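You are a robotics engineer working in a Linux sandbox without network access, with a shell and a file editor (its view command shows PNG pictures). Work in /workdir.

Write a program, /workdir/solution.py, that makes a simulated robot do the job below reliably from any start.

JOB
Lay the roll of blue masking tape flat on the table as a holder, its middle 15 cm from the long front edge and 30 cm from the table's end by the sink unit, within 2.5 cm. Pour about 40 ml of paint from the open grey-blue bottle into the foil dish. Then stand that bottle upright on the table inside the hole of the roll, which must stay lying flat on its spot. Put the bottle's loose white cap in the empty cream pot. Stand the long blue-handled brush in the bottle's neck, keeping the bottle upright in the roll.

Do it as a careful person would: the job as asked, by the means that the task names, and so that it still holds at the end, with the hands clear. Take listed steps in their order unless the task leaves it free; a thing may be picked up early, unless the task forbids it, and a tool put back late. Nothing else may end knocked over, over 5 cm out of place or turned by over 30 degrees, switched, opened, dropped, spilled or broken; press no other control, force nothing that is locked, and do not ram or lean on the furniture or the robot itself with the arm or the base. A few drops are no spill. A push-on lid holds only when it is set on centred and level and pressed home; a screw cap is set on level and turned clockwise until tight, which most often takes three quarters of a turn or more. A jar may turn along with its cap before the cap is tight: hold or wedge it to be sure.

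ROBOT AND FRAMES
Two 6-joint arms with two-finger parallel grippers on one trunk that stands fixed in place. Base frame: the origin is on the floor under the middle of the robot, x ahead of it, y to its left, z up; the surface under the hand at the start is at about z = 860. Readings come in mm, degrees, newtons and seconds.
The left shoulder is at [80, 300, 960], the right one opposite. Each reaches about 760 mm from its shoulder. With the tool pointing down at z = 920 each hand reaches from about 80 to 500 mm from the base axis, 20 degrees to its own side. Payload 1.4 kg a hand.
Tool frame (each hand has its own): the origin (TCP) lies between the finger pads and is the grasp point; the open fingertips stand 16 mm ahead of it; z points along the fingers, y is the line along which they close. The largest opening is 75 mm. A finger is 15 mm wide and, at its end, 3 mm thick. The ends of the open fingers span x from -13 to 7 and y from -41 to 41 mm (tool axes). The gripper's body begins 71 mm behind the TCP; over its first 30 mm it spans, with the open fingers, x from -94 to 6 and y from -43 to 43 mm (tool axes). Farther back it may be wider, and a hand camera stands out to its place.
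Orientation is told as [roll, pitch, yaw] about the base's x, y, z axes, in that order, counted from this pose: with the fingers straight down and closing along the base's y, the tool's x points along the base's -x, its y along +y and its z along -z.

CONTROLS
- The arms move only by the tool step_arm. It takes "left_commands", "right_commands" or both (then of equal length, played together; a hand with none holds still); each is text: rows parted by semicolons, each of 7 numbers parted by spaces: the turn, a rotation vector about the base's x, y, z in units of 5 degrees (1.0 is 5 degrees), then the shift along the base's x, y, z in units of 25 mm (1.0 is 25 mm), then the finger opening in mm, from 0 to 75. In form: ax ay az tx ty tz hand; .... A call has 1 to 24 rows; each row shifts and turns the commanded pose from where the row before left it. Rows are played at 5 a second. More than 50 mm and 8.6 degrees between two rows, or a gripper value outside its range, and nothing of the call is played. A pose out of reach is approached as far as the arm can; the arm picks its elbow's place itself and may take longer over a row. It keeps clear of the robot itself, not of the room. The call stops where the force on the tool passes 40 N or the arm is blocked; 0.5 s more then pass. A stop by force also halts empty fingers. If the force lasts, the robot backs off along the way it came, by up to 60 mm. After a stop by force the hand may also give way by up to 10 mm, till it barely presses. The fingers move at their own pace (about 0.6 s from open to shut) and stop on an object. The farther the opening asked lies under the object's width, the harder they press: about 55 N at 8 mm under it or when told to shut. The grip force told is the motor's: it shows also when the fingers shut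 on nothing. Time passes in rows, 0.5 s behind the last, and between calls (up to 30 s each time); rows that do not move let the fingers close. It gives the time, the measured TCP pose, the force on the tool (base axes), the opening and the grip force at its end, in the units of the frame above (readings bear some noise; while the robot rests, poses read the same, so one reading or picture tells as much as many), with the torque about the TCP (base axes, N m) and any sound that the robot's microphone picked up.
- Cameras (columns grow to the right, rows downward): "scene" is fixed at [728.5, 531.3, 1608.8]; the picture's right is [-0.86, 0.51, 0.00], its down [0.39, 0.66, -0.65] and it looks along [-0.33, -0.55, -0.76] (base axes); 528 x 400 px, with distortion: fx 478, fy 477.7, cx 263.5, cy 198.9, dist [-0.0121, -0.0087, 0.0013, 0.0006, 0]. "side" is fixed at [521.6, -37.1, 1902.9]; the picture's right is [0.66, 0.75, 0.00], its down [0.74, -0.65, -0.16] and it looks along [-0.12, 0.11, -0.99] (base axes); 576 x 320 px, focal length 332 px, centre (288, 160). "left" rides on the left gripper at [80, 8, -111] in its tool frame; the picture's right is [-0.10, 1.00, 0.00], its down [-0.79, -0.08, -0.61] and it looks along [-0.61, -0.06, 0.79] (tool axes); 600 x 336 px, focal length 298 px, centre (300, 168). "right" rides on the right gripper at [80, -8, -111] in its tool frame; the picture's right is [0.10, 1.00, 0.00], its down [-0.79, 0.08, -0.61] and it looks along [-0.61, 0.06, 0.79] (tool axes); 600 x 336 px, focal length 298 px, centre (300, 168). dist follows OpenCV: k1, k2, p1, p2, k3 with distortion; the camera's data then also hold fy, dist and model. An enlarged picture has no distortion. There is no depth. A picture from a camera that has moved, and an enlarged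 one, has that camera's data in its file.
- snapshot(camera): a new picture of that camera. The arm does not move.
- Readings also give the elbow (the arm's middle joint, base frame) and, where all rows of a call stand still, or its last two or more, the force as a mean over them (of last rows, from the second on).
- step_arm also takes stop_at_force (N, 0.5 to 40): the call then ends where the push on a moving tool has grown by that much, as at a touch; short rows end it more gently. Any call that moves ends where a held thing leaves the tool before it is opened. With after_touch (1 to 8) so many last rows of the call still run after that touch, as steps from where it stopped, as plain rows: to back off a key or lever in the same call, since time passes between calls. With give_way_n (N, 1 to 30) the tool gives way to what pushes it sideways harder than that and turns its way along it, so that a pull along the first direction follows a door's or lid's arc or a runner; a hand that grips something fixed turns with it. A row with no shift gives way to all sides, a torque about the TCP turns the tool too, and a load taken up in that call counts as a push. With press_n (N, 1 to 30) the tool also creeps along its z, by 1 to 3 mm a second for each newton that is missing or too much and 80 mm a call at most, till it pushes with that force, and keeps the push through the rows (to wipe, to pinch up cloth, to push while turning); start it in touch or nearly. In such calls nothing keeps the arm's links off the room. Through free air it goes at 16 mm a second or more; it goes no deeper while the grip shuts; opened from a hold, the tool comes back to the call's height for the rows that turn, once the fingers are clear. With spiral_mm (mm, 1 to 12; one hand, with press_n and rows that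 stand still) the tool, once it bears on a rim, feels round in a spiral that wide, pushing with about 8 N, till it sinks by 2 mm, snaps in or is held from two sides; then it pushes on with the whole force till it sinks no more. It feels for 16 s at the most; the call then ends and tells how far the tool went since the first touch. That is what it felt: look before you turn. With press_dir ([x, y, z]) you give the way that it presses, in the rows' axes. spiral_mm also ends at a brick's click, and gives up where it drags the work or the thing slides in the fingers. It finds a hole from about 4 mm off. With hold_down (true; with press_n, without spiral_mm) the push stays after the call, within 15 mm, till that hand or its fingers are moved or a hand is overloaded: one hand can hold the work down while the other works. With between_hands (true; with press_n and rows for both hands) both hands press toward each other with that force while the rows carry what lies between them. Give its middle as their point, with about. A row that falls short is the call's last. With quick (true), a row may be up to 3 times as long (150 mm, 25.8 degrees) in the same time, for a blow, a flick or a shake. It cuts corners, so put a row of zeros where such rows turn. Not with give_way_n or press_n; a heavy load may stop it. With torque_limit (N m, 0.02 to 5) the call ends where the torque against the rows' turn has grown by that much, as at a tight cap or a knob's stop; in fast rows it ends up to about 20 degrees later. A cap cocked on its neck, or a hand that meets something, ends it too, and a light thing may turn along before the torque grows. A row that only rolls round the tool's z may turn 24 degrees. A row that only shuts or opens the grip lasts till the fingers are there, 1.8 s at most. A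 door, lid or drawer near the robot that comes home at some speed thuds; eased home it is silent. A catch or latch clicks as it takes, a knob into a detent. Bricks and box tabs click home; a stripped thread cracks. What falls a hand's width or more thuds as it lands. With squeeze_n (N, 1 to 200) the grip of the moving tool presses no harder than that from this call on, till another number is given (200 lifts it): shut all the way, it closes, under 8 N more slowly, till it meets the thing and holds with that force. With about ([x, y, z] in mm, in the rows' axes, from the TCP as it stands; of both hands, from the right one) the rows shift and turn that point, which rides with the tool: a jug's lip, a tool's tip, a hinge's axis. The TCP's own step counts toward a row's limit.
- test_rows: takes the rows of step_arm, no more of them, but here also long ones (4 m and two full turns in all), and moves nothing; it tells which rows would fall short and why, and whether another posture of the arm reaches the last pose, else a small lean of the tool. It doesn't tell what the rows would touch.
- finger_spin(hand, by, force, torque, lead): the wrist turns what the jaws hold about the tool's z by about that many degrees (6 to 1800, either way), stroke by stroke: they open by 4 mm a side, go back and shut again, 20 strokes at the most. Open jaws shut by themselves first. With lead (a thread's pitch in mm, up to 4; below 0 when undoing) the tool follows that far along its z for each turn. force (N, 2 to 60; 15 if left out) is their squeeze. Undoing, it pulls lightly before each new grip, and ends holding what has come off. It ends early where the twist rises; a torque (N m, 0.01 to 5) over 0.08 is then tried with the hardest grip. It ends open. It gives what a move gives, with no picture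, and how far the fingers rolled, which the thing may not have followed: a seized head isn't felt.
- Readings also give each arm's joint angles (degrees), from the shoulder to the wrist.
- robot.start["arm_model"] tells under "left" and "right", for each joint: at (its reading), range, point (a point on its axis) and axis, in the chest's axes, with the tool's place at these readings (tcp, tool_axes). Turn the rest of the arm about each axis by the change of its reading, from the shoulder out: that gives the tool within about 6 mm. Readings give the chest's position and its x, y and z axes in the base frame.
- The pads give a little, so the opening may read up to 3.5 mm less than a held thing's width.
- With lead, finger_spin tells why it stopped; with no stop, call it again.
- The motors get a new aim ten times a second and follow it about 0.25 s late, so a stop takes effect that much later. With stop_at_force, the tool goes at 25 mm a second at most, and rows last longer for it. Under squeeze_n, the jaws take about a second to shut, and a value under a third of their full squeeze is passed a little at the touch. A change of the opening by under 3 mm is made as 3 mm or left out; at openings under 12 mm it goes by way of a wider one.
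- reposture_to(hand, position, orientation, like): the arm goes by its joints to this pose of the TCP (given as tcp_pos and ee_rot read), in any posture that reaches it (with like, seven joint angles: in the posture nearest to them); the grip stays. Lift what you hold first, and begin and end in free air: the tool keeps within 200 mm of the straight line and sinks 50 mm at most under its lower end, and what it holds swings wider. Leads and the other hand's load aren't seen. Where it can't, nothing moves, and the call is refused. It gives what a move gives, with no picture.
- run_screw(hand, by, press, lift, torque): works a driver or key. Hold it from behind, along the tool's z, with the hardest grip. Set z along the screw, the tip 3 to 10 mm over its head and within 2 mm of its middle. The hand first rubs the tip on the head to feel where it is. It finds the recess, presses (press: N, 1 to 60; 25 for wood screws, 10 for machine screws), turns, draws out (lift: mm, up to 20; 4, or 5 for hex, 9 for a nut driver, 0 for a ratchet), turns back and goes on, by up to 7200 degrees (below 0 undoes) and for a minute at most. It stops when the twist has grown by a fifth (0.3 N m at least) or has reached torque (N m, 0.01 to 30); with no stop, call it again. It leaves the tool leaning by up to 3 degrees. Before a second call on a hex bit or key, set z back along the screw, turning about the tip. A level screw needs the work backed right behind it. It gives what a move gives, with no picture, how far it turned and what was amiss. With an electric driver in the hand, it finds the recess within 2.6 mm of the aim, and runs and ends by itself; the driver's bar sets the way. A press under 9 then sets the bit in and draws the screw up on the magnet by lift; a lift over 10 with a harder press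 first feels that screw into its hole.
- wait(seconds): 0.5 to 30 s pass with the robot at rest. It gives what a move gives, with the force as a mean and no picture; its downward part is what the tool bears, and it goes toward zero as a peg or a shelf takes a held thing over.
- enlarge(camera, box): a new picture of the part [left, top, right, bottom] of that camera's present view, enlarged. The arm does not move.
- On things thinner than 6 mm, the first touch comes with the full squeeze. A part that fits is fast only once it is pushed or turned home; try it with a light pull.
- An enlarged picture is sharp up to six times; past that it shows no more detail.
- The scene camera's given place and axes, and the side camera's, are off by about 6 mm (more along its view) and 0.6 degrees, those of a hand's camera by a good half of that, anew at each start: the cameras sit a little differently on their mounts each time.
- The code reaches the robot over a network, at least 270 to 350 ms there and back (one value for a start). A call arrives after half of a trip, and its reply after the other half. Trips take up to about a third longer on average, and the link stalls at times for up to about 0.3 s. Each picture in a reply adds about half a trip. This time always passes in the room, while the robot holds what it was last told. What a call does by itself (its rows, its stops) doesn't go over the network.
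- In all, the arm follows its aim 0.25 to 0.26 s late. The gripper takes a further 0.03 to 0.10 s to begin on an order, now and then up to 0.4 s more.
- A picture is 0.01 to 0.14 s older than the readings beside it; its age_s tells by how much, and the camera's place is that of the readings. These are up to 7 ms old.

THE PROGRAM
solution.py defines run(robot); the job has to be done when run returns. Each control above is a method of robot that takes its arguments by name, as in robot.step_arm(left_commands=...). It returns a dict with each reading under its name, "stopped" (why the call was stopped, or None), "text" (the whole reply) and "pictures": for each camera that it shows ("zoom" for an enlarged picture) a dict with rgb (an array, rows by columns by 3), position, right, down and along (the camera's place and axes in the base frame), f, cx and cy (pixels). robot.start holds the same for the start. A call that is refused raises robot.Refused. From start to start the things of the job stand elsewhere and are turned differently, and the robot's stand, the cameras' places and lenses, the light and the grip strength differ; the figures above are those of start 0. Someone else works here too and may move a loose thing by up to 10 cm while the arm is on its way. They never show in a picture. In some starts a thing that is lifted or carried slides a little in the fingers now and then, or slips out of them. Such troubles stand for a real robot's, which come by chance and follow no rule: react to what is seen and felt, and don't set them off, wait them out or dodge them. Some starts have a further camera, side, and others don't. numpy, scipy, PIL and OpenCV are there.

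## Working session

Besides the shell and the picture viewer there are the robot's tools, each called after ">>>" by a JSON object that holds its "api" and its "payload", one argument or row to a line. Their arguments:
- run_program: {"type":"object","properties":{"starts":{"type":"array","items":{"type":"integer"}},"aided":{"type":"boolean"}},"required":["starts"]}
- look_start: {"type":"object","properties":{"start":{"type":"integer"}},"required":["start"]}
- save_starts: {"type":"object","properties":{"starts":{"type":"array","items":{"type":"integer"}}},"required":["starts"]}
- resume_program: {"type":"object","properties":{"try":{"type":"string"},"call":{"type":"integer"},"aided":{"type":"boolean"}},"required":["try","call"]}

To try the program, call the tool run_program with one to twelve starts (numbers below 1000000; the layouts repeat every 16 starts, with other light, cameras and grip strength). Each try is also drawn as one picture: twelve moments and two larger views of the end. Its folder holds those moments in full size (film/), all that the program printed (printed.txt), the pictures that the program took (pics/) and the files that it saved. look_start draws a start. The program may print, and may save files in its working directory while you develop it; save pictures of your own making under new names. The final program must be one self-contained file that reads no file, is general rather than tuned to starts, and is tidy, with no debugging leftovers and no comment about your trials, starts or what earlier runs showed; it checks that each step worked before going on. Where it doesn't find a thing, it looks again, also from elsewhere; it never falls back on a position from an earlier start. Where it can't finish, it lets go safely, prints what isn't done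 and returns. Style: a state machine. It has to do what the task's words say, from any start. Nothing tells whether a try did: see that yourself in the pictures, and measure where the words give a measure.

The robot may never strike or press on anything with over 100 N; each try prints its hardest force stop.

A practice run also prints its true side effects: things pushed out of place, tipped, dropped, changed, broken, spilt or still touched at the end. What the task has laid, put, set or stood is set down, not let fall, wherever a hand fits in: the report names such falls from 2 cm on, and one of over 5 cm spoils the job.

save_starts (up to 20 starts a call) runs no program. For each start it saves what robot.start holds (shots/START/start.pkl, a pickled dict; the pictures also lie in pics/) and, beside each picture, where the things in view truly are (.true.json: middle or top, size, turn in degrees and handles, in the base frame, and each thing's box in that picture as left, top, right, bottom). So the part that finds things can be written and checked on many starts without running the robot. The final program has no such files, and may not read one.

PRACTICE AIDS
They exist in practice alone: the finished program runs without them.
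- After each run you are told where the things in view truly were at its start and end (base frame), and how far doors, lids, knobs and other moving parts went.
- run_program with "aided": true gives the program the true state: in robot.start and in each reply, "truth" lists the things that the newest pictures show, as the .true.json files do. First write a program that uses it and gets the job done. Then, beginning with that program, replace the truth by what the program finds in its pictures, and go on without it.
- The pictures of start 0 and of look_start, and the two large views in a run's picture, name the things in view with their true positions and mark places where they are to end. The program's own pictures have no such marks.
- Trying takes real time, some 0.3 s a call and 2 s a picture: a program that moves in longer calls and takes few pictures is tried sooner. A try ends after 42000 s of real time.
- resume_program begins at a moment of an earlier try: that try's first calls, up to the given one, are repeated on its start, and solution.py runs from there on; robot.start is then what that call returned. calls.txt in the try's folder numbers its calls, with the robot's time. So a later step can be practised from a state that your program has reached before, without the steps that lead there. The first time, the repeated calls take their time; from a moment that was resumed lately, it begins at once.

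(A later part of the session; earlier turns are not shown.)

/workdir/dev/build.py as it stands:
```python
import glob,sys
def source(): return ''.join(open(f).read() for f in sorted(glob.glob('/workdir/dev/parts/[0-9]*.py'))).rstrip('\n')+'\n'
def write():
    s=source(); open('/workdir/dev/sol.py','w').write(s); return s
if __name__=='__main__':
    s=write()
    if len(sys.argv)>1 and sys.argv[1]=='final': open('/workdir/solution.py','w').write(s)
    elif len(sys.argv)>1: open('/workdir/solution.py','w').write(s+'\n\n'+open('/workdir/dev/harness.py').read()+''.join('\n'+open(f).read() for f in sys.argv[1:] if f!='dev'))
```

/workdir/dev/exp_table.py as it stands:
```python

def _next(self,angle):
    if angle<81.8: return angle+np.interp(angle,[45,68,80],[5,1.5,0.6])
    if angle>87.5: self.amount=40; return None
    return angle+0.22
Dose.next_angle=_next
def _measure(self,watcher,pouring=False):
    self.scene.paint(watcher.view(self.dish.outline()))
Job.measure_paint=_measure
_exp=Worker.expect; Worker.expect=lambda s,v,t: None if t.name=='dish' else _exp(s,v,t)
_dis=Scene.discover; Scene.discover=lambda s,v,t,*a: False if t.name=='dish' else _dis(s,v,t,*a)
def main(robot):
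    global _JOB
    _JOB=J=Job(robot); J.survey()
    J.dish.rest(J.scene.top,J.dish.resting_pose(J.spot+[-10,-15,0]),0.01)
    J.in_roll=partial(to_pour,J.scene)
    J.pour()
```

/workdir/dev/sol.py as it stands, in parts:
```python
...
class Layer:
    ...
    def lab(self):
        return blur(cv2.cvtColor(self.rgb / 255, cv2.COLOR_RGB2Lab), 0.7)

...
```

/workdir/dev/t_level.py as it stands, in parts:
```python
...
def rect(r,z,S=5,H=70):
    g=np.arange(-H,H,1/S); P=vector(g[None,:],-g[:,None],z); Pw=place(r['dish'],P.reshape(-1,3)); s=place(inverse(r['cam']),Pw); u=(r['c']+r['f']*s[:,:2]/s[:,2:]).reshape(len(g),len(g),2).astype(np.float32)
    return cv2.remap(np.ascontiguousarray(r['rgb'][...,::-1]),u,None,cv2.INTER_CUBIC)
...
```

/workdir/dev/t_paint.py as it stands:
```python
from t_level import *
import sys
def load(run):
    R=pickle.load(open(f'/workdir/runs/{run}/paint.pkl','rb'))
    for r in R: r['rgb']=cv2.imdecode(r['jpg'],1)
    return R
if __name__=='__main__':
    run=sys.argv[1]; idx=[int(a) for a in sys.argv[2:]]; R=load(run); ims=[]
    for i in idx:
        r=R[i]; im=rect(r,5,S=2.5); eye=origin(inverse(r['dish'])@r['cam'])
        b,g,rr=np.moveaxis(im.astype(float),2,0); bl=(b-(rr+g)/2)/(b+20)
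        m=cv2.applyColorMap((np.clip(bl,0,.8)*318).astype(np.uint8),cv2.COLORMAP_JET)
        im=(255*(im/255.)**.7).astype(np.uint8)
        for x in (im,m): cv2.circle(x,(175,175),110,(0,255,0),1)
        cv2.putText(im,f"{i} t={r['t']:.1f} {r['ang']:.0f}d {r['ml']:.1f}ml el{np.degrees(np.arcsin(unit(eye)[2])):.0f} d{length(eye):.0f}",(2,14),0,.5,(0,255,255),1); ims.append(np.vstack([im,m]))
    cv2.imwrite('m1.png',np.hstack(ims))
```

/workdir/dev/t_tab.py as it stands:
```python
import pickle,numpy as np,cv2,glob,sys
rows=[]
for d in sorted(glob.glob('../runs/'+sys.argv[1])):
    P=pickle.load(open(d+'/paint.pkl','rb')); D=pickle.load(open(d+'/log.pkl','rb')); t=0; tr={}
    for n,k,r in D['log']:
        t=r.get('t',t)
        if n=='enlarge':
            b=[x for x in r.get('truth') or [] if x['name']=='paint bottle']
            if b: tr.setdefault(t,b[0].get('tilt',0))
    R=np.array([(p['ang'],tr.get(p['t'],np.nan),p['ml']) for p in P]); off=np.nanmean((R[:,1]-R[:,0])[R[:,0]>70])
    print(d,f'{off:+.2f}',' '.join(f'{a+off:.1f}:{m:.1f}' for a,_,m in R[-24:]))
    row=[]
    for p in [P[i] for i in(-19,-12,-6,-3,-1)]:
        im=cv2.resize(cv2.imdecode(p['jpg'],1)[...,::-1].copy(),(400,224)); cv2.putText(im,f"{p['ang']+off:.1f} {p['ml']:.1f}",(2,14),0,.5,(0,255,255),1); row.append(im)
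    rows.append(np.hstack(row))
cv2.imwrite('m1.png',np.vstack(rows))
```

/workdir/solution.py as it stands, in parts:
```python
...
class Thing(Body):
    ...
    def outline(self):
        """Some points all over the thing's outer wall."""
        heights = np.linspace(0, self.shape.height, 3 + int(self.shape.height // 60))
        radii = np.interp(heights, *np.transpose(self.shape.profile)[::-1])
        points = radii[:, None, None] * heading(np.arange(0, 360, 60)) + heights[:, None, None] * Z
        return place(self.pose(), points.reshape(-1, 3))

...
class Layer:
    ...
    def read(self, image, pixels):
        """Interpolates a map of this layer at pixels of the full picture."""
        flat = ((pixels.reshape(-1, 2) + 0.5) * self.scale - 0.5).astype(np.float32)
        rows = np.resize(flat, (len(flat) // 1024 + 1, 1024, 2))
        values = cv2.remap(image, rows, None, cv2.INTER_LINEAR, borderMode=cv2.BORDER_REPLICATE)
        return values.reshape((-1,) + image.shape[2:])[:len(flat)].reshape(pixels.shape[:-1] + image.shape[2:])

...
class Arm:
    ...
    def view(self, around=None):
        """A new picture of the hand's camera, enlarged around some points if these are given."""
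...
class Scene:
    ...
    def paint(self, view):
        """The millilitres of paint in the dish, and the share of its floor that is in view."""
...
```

```bash
cd /workdir/dev; python t_tab.py '023*'; cat > t_area.py <<'EOF'
from t_paint import *
ims=[]
for run in('023_start198','023_start203'):
  R=load(run); out=[]
  for r in R[-22:]:
    S=3; im=rect(r,3,S=S,H=85); f=im.astype(float); b,g,rr=f[...,0],f[...,1],f[...,2]
    m=((b-(rr+g)/2)/(b+20)>.2).astype(np.uint8); m=cv2.morphologyEx(m,cv2.MORPH_OPEN,cv2.getStructuringElement(2,(21,21))); n,lab,st,_=cv2.connectedComponentsWithStats(m); k=lab[85*S,85*S+20]
    if not k: out.append(f"{r['ang']:.1f}:0"); continue
    c=max(cv2.findContours((lab==k).astype(np.uint8),cv2.RETR_EXTERNAL,cv2.CHAIN_APPROX_NONE)[0],key=cv2.contourArea); a=cv2.contourArea(cv2.convexHull(c))/S/S
    out.append(f"{r['ang']:.1f}:{a:.0f}"); cv2.drawContours(im,[cv2.convexHull(c)],0,(0,255,0),1)
  print(run,' '.join(out)); ims.append(im)
cv2.imwrite('m1.png',np.hstack(ims))
EOF
python t_area.py
```

```text
../runs/023_start198 -0.93 81.6:0.0 81.6:0.0 82.4:0.0 82.4:0.0 82.4:0.0 82.6:0.0 82.9:0.0 83.3:0.0 83.3:0.0 83.5:0.0 83.5:0.0 83.9:0.0 83.9:0.0 84.6:5.4 84.8:13.8 84.8:19.8 85.3:23.6 85.4:27.4 86.2:28.9 86.2:31.7 86.2:31.1 87.0:31.4 44.3:43.1 44.3:43.8
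../runs/023_start203 -0.72 81.7:0.0 81.9:0.0 82.6:0.0 82.6:0.0 82.9:0.6 83.2:6.0 83.2:9.9 83.6:13.6 84.0:16.7 84.0:20.3 84.6:23.6 84.6:26.3 85.2:27.7 85.2:28.9 85.2:28.4 86.0:31.2 86.0:30.2 86.3:30.1 86.2:29.9 86.6:31.8 87.1:34.8 87.1:41.3 44.7:48.1 44.7:48.1
023_start198 83.3:0 83.3:0 83.3:0 83.5:0 83.8:0 84.2:0 84.2:0 84.5:0 84.5:0 84.9:0 84.9:0 85.5:1019 85.7:0 85.7:3692 86.3:4545 86.3:5412 87.1:6076 87.1:6758 87.1:7459 87.9:8034 45.2:13385 45.2:13399
023_start203 83.3:0 83.3:0 83.6:0 83.9:1063 83.9:1838 84.3:2499 84.8:3148 84.8:3771 85.3:4339 85.3:5018 85.9:5567 85.9:6047 85.9:6535 86.7:6947 86.7:7411 87.0:7850 86.9:8256 87.3:8645 87.8:9002 87.8:9492 45.4:10052 45.4:10049
```

View /workdir/dev/m1.png

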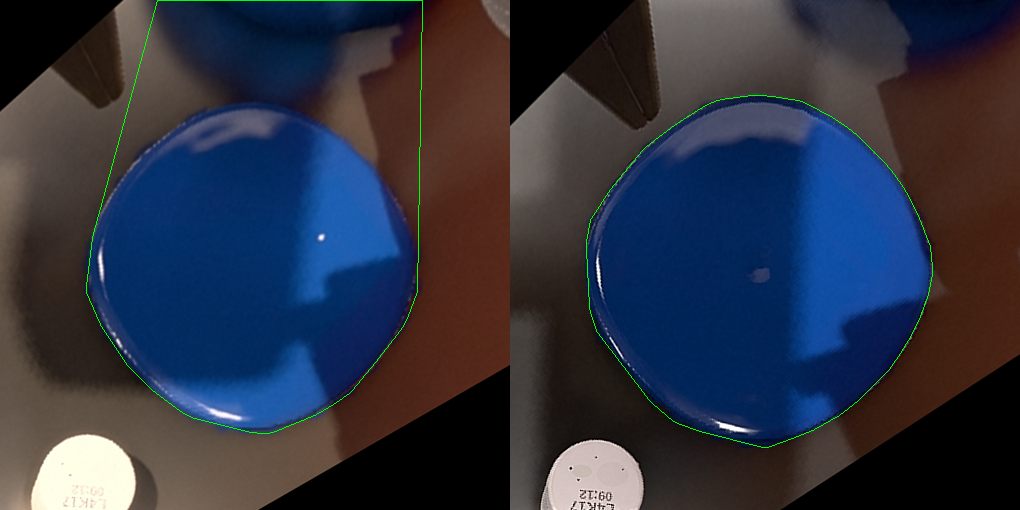

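```bash
cd /workdir/dev
python - <<'EOF'
s=open('exp_table.py').read()
s=s.replace("    if angle<81.8:","    if self.amount>4: self.amount=40; return None\n    if angle<81.8:").replace("angle+0.22","angle+0.4")
s=s.replace("    self.scene.paint(watcher.view(self.dish.outline()))","    a=self.scene.paint(watcher.view(self.dish.outline()))[0]\n    if pouring: self.dose.amount=a")
open('exp_table2.py','w').write(s)
EOF
python build.py dev && cat exp_table2.py >> ../solution.py
```

```text
(no output)
```

>>> {"api": "run_program", "payload": {
  "starts": [198,203],
  "aided": true
}}

```text
start 198: the program ran to its end; ended at 232 s after 123 calls; force stops 0; side effects: spilled 8 ml or g; paint blue is still touched; something was spilt; picture: runs/024_start198/film.png
truly, at the start (base frame, mm): masking tape middle [584.0, 164.0, 872.0], turned 163.0 degrees; steel table top [880.0, -350.0, 860.0], turned -180.0 degrees; paint bottle middle [516.0, -145.0, 933.0], turned 18.0 degrees; foil dish middle [588.0, -272.0, 872.0], turned -89.0 degrees; paint bottle cap middle [500.0, -50.0, 868.0], turned -180.0 degrees; mixing pot middle [637.0, -80.0, 890.0], turned 12.0 degrees; art brush middle [557.0, -448.0, 865.0], turned 126.0 degrees; paint blue top [516.0, -145.0, 864.0], turned 18.0 degrees; glue stick middle [740.0, -370.0, 904.0], turned -90.0 degrees; glue stick cap middle [740.0, -370.0, 943.0], turned -90.0 degrees; blunt pencil middle [758.0, -272.0, 864.0], turned -91.0 degrees; flower painting middle [755.0, 270.0, 860.0], turned -169.0 degrees; blunt pencil middle [771.0, -308.0, 864.0], turned -82.0 degrees; blunt pencil middle [778.0, -241.0, 864.0], turned -97.0 degrees; rubber stamp middle [740.0, -470.0, 899.0], turned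 -102.0 degrees; blank card middle [762.0, -155.0, 860.0], turned -173.0 degrees
truly, at the end (base frame, mm): masking tape middle [584.0, 164.0, 872.0], turned 163.0 degrees; steel table top [880.0, -350.0, 860.0], turned -180.0 degrees; paint bottle middle [570.0, 35.0, 993.0], turned -5.0 degrees; foil dish middle [588.0, -272.0, 872.0], turned -89.0 degrees; paint bottle cap middle [500.0, -50.0, 868.0], turned -180.0 degrees; mixing pot middle [637.0, -80.0, 890.0], turned 12.0 degrees; art brush middle [557.0, -448.0, 865.0], turned 126.0 degrees; paint blue top [571.0, 33.0, 924.0], turned -5.0 degrees; blank card middle [755.0, 39.0, 860.0], turned -176.0 degrees; blank card middle [778.0, -58.0, 860.0], turned 175.0 degrees; sun painting middle [770.0, 155.0, 860.0], turned 172.0 degrees; blank card middle [762.0, -155.0, 860.0], turned -173.0 degrees; flower painting middle [755.0, 270.0, 860.0], turned -169.0 degrees; blunt pencil middle [778.0, -241.0, 864.0], turned -97.0 degrees; blunt pencil middle [758.0, -272.0, 864.0], turned -91.0 degrees; turntable plate middle [950.0, 50.0, 904.0], turned to 0.0 degrees (shut 0.0, open 360.0)
truly, parts that move: turntable plate turns from 0 (shut) to 360 (open) degrees: 0 at the start, 0 to 0 on the way, 0 at the end
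ml=40.0

start 203: the program ran to its end; ended at 211 s after 112 calls; force stops 0; side effects: spilled 4 ml or g; paint blue is still touched; something was spilt; picture: runs/024_start203/film.png
truly, at the start (base frame, mm): masking tape middle [622.0, 227.0, 872.0], turned 171.0 degrees; steel table top [880.0, -300.0, 860.0], turned -180.0 degrees; paint bottle middle [501.0, -66.0, 933.0], turned 74.0 degrees; foil dish middle [570.0, -200.0, 872.0], turned -180.0 degrees; paint bottle cap middle [500.0, 0.0, 868.0], turned -180.0 degrees; mixing pot middle [651.0, -89.0, 890.0], turned -8.0 degrees; art brush middle [489.0, -396.0, 865.0], turned 77.0 degrees; paint blue top [501.0, -66.0, 864.0], turned 74.0 degrees; glue stick middle [740.0, -320.0, 904.0], turned -90.0 degrees; glue stick cap middle [740.0, -320.0, 943.0], turned -90.0 degrees; flower painting middle [755.0, 320.0, 860.0], turned -169.0 degrees; rubber stamp middle [740.0, -420.0, 899.0], turned -102.0 degrees; blunt pencil middle [758.0, -222.0, 864.0], turned -91.0 degrees; blunt pencil middle [771.0, -258.0, 864.0], turned -82.0 degrees; sun painting middle [770.0, 205.0, 860.0], turned 172.0 degrees; blunt pencil middle [778.0, -191.0, 864.0], turned -97.0 degrees
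truly, at the end (base frame, mm): masking tape middle [622.0, 227.0, 872.0], turned 171.0 degrees; steel table top [880.0, -300.0, 860.0], turned -180.0 degrees; paint bottle middle [569.0, 93.0, 986.0], turned 56.0 degrees; foil dish middle [570.0, -200.0, 872.0], turned -180.0 degrees; paint bottle cap middle [500.0, 0.0, 868.0], turned -180.0 degrees; mixing pot middle [651.0, -89.0, 890.0], turned -8.0 degrees; art brush middle [489.0, -396.0, 865.0], turned 77.0 degrees; paint blue top [569.0, 92.0, 917.0], turned 56.0 degrees; blank card middle [755.0, 89.0, 860.0], turned -176.0 degrees; sun painting middle [770.0, 205.0, 860.0], turned 172.0 degrees; blank card middle [778.0, -8.0, 860.0], turned 175.0 degrees; blank card middle [762.0, -105.0, 860.0], turned -173.0 degrees; flower painting middle [755.0, 320.0, 860.0], turned -169.0 degrees; blunt pencil middle [778.0, -191.0, 864.0], turned -97.0 degrees; blunt pencil middle [758.0, -222.0, 864.0], turned -91.0 degrees; turntable plate middle [950.0, 100.0, 904.0], turned to 0.0 degrees (shut 0.0, open 360.0)
truly, parts that move: turntable plate turns from 0 (shut) to 360 (open) degrees: 0 at the start, 0 to 0 on the way, 0 at the end
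ml=40.0
```

```bash
cd /workdir/dev; sed -i "s/'023_start198','023_start203'/'024_start198','024_start203'/; s/R\[-22:\]/R[-7:]/" t_area.py && python t_area.py
```

```text
024_start198 83.6:0 83.7:0 84.2:0 84.6:0 85.1:888 44.8:2482 44.8:2490
024_start203 81.1:0 81.8:0 82.5:0 82.5:531 83.3:927 44.8:1491 44.8:1491
```

View /workdir/dev/m1.png

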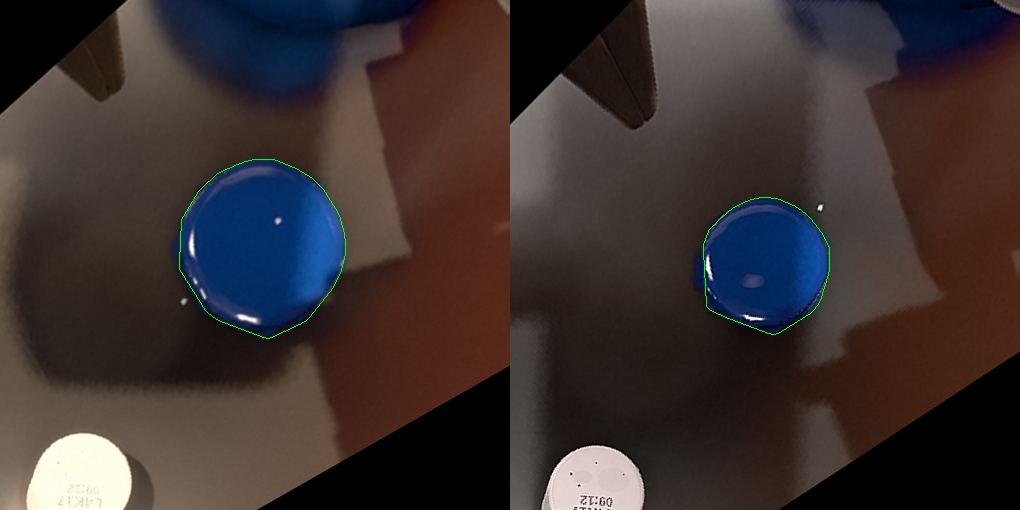

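```bash
cd /workdir/dev
cat > t_flow3.py <<'EOF'
import pickle,numpy as np,sys
from scipy.optimize import least_squares
np.set_printoptions(precision=2,suppress=True,linewidth=220)
fr=lambda h: np.pi/3000*((42+.75*h)**3-42**3)/.75
H=np.arange(5.3,25,.01)
def new(o): return np.where(o<fr(5.3),fr(3.7)*(np.maximum(o,0)/fr(5.3))**1.2,np.interp(o,fr(H),fr(H-1.6)))
area=lambda A: 26*(np.array(A,float)/7050)**1.2
P=pickle.load(open('pours.pkl','rb')); runs=[]
for name,r in P.items():
    if name[:3]<'019' or name[-3:]=='186' or r[:,3].max()<20: continue
    i=np.argmax(r[:,3]>2); off=np.nanmean((r[:,2]-r[:,1])[r[:,1]>70]); r=r[i-3:].copy(); r[:,1]+=off; r[:,3]=new(r[:,3])
    j=np.argmax(r[:,1]<60); fin=r[j,3] if name[:3]!='021' else None; r=r[:j]
    if name[:3]=='021': r=r[:34]
    if name[-3:]=='200': fin=None
    runs.append((name,r,fin,False))
def table(name,ang,A,fin): runs.append((name,np.c_[1.85*np.arange(len(ang)),ang,ang,area(A)],fin,True))
table('T22-203',[81.7,82.1,82.3,82.7,82.7,83.2,83.2,83.6,83.6,84.2,84.2,84.7,84.7,84.7,85.4],[0,0,0,833,1450,1906,2474,3042,3592,4106,4629,5045,5491,5945,6260],26)
table('T23-203',[82.6,82.6,82.9,83.2,83.2,83.6,84,84,84.6,84.6,85.2,85.2,85.2,86,86,86.3,86.2,86.6,87.1,87.1],[0,0,100,1063,1838,2499,3148,3771,4339,5018,5567,6047,6535,6947,7411,7850,8256,8645,9002,9492],42)
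table('T23-198',[83.5,83.9,83.9,84.6,84.8,84.8,85.3,85.4,86.2,86.2,86.2,87],[0,0,0,1019,2600,3692,4545,5412,6076,6758,7459,8034],36)
table('T24-198',[83,83.5,83.9,84.4],[0,0,0,888],7.7)
table('T24-203',[80.4,81.1,81.8,81.8,82.6],[0,0,0,531,927],4)
DT=.05
def sim(r,g,th0,tr,kk):
    k,n,c,tau=g; t=r[:,0]-r[0,0]; T=np.arange(0,t[-1]+9,DT)
    kt=np.r_[np.c_[t-.75,t-.45].ravel()[1:],t[-1]+1.05,t[-1]+4.5]; ka=np.r_[np.repeat(r[:,1],2)[:-1],r[-1,1],r[-1,1]-39]
    th=np.interp(T,kt,ka); gate=np.clip((T-tr)/DT/4,0,1); V=A=0; out=[]
    for a,gt in zip(th,gate):
        E=max(c*(a-th0)-V,0); V+=DT*gt*k*kk*(E/20)**n; A+=DT*(V-A)/max(tau,DT); out.append(A)
    return np.interp(t+.35,T,out),out[-1]
def sig(v,T): return 0.3+.04*v+(0 if T else 2.5*np.clip((v-15)/4,0,1))
if __name__=='__main__':
  S0=float(sys.argv[1])
  def res(x):
    out=[]
    for i,(nm,r,fin,T) in enumerate(runs):
        th0,tr,lk=x[4+3*i:7+3*i]; a,f=sim(r,x[:4],th0,tr,np.exp(lk))
        out+=list((a-r[:,3])/sig(r[:,3],T))+[(f-fin)/(.5 if T else 4) if fin else 0,lk/.2,(th0-x[-1])/S0]
    return np.array(out+[(x[2]-8.16)/.3])
  x=np.r_[1.5,1.5,8.2,.6,np.tile([79.5,4.3,0],len(runs)),79.5]
  s=least_squares(res,x,loss='soft_l1',x_scale=np.r_[.3,.2,1,.2,np.tile([.5,.5,.2],len(runs)),.5],max_nfev=40); x=s.x
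  print('k n c tau',x[:4],'th0',x[-1],'cost',s.cost)
  for i,(nm,r,fin,T) in enumerate(runs):
    th0,tr,lk=x[4+3*i:7+3*i]; a,f=sim(r,x[:4],th0,tr,np.exp(lk)); print(nm[-7:],f'th0 {th0:.1f} rel {tr-(r[3,0]-r[0,0]):.1f} k {np.exp(lk):.2f} fin {f:.1f} {fin or 0:.1f}',' '.join(f'{m:.0f}{d:+.0f}' for m,d in zip(a[3:],(r[:,3]-a)[3:])))
EOF
python t_flow3.py 0.6 & python t_flow3.py 3 > f4.txt; wait; cut -c1-50 f4.txt
```

```text
k n c tau [0.09 3.56 8.2  1.23] th0 77.04842512089428 cost 59.352247042326965
tart177 th0 76.9 rel -1.4 k 1.03 fin 25.7 29.7 8+0 20-1
tart182 th0 77.2 rel -4.7 k 0.99 fin 26.0 38.3 2+0 4+0 6+0 7-0 9-0 11-1 13+0 16-0 17-0 19+2 21+1 22-0 24+0
tart183 th0 77.0 rel -1.6 k 1.02 fin 31.9 40.4 1-0 4+0 7+0 9+0 10-0 11-0 13-0 15+0 17+1 18+2 20+1 21+0 23-1 26-2 29-0
tart185 th0 76.9 rel -1.9 k 1.05 fin 27.9 40.4 1-0 4+0 6+0 8+0 9-0 11-0 13-1 15-0 17-1 18+0 21+1 22+1 24+1 26+5
tart188 th0 77.2 rel -3.8 k 0.97 fin 29.9 40.4 1+0 3+0 4+0 6+0 8-0 10-1 12-1 14+0 16+1 18+2 19+2 20+1 22-1 24-3 27-3
tart189 th0 77.0 rel -3.6 k 1.01 fin 29.0 39.7 2+0 4+0 6+0 7-0 9-0 11-0 13-0 15-0 17+0 19-0 21+0 23-1 24-1 27+1
tart191 th0 77.0 rel -1.8 k 0.96 fin 22.1 30.7 4+0 10+1 13-1 15-0 15-1 16+2 18+3 18+3 19+1 20+4
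tart192 th0 77.2 rel -2.4 k 0.97 fin 21.8 26.9 2+0 5+0 8+0 11-0 14-0 16-0 18+5
tart193 th0 77.1 rel -3.3 k 1.01 fin 24.4 36.9 3+0 6+0 9+0 11-0 14-1 16+1 19-0 22-0
tart194 th0 76.9 rel -1.8 k 1.02 fin 21.0 21.5 5+0 14-0 19+2
tart195 th0 77.0 rel -1.1 k 1.02 fin 22.8 30.7 1-0 4+1 9+0 11-0 14-0 17-0 20+2
tart196 th0 77.2 rel -1.7 k 0.97 fin 21.1 21.9 6+0 15-0
tart197 th0 76.2 rel -1.1 k 1.15 fin 27.3 31.2 7-0 19+2
tart198 th0 77.2 rel -2.6 k 0.99 fin 21.8 21.8 2-0 5+1 8+0 10+0 13+0 16-2 19+1
tart200 th0 77.0 rel -3.8 k 1.01 fin 21.1 0.0 3+0 6+0 8+0 10-0 13-1 16+1 19+0
tart202 th0 77.0 rel -1.4 k 1.00 fin 24.0 29.4 3+0 11+0 16-1 19-1 21+5
tart203 th0 77.1 rel -1.6 k 0.99 fin 18.6 21.1 3-0 9+0 14-1 16+2
tart206 th0 76.7 rel -1.5 k 1.07 fin 25.4 32.9 7+0 18-1
tart207 th0 76.5 rel -1.1 k 1.11 fin 33.0 39.0 9-0 24-0
tart198 th0 77.1 rel -4.6 k 0.99 fin 62.6 0.0 2-0 3+0 5+1 6+0 8-0 10-0 12-1 14-1 16+1 17-0 19-0 22-0 24-3 26+0 28-2 30+1 31+1 33+2 35+4 37+6 39+3 41-0 44-0 46+0 48+0 50+1 52+3 54+2 56+1 58-2 60-1
tart203 th0 77.0 rel -4.7 k 0.91 fin 56.7 0.0 1-0 2+0 3+1 4+0 6+0 7+1 8+0 10-0 11-0 13-0 15+0 16+0 18-0 20-1 22-1 24-2 26-4 28-3 30-1 32-2 34-2 36-1 38+0 40+1 42+1 44-1 46-2 48-3 50-3 52-1 54+0
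T22-203 th0 77.3 rel -2.3 k 0.96 fin 25.6 26.0 2+0 4+0 6-0 8-0 10-0 12+0 13+0 16+0 18-0 20-0 22-0 23-1
T23-203 th0 77.3 rel -2.5 k 0.96 fin 40.9 42.0 3+0 5+0 7+0 10+0 12+0 15-0 17+0 19+0 22-0 24-0 26-0 28-1 31-1 33-1 35-1 37-2 39-2
T23-198 th0 77.3 rel -1.5 k 0.94 fin 34.8 36.0 3-0 7+0 12+0 16-0 19-0 22-1 26-1 29-1 32-1
T24-198 th0 77.0 rel -1.1 k 1.00 fin 7.7 7.7 2+0
T24-203 th0 77.3 rel -2.2 k 0.96 fin 4.1 4.0 1+0 2-0
k n c tau [0.27 2.6  8.25 1.07] th0 77.49849649576
tart177 th0 76.5 rel -1.4 k 1.00 fin 27.0 29.7 8+0
tart182 th0 78.0 rel -4.5 k 1.01 fin 25.8 38.3 3+0
tart183 th0 77.8 rel -1.6 k 1.04 fin 31.7 40.4 1-0
tart185 th0 77.6 rel -1.8 k 1.02 fin 27.9 40.4 1-0
tart188 th0 78.1 rel -3.2 k 0.99 fin 29.3 40.4 1+0
tart189 th0 77.8 rel -3.2 k 1.01 fin 28.8 39.7 2+0
tart191 th0 77.5 rel -1.8 k 0.97 fin 23.4 30.7 4+0
tart192 th0 77.9 rel -2.2 k 1.00 fin 21.6 26.9 2-0
tart193 th0 77.8 rel -3.1 k 1.01 fin 24.2 36.9 3+0
tart194 th0 77.1 rel -1.7 k 1.00 fin 21.7 21.5 5+0
tart195 th0 77.6 rel -1.0 k 1.02 fin 22.8 30.7 1-0
tart196 th0 77.5 rel -1.7 k 1.00 fin 20.9 21.9 6+0
tart197 th0 75.1 rel -1.0 k 1.03 fin 30.7 31.2 7-0
tart198 th0 77.9 rel -2.5 k 1.01 fin 21.4 21.8 2-0
tart200 th0 77.8 rel -3.5 k 1.00 fin 20.8 0.0 3+0 
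tart202 th0 77.3 rel -1.4 k 0.99 fin 25.1 29.4 4+0
tart203 th0 77.6 rel -1.5 k 1.00 fin 19.0 21.1 3-0
tart206 th0 76.1 rel -1.3 k 1.01 fin 28.1 32.9 7+0
tart207 th0 75.3 rel -1.0 k 1.02 fin 36.8 39.0 9+0
tart198 th0 77.9 rel -4.3 k 0.99 fin 62.3 0.0 2-0 
tart203 th0 77.8 rel -4.0 k 0.91 fin 56.0 0.0 1-0 
T22-203 th0 78.1 rel -2.2 k 0.99 fin 25.4 26.0 2+0
T23-203 th0 78.1 rel -2.4 k 0.99 fin 40.9 42.0 3+0
T23-198 th0 77.9 rel -1.5 k 0.97 fin 35.0 36.0 3-0
T24-198 th0 77.3 rel -1.0 k 1.00 fin 7.7 7.7 2+0
T24-203 th0 78.2 rel -2.1 k 1.00 fin 4.0 4.0 1+0 2/workdir/dev/t_flow3.py:28: RuntimeWarning: overflow encountered in scalar power
  E=max(c*(a-th0)-V,0); V+=DT*gt*k*kk*(E/20)**n; A+=DT*(V-A)/max(tau,DT); out.append(A)
/workdir/dev/t_flow3.py:28: RuntimeWarning: invalid value encountered in scalar subtract
  E=max(c*(a-th0)-V,0); V+=DT*gt*k*kk*(E/20)**n; A+=DT*(V-A)/max(tau,DT); out.append(A)
/workdir/dev/t_flow3.py:28: RuntimeWarning: overflow encountered in scalar power
  E=max(c*(a-th0)-V,0); V+=DT*gt*k*kk*(E/20)**n; A+=DT*(V-A)/max(tau,DT); out.append(A)
/workdir/dev/t_flow3.py:28: RuntimeWarning: invalid value encountered in scalar subtract
  E=max(c*(a-th0)-V,0); V+=DT*gt*k*kk*(E/20)**n; A+=DT*(V-A)/max(tau,DT); out.append(A)
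```

```bash
cd /workdir; wc -l dev/parts/*; ls dev
```

```text
   125 dev/parts/10_geometry.py
    94 dev/parts/20_belief.py
    89 dev/parts/30_kinematics.py
   235 dev/parts/40_things.py
   298 dev/parts/50_vision.py
   221 dev/parts/55_arm.py
   251 dev/parts/60_scene.py
   131 dev/parts/65_planner.py
   154 dev/parts/70_grips.py
   313 dev/parts/75_worker.py
   266 dev/parts/90_job.py
  2177 total
__pycache__
armfit.py
ba.py
build.py
calls.py
dbg.py
dish.pkl
dump.py
ed.py
exp1.py
exp2.py
exp3.py
exp4.py
exp_pour.py
exp_table.py
exp_table2.py
f4.txt
harness.py
kin.py
lib.py
m1.png
m2.png
mont.py
ov.py
parts
parts_ctx2
parts_ctx3
parts_ctx4
parts_ctx5
pics.py
pours.pkl
prof.py
prof2.py
rec.py
s1.pkl
s1.txt
s2.pkl
sol.py
starts.pkl
t_area.py
t_cal.py
t_cal2.py
t_dir.py
t_dish.py
t_dish2.py
t_dose.py
t_fing.py
t_flow.py
t_flow2.py
t_flow3.py
t_kin.py
t_level.py
t_load.py
t_mount.py
t_mount2.py
t_mount3.py
t_mount4.py
t_mount5.py
t_paint.py
t_paint2.py
t_paint3.py
t_paint4.py
t_paint5.py
t_plan.py
t_post.py
t_show.py
t_strips.py
t_strips2.py
t_strips3.py
t_strips4.py
t_strips5.py
t_strips6.py
t_survey.py
t_tab.py
t_true.py
t_van.py
tr.py
v0.py
```

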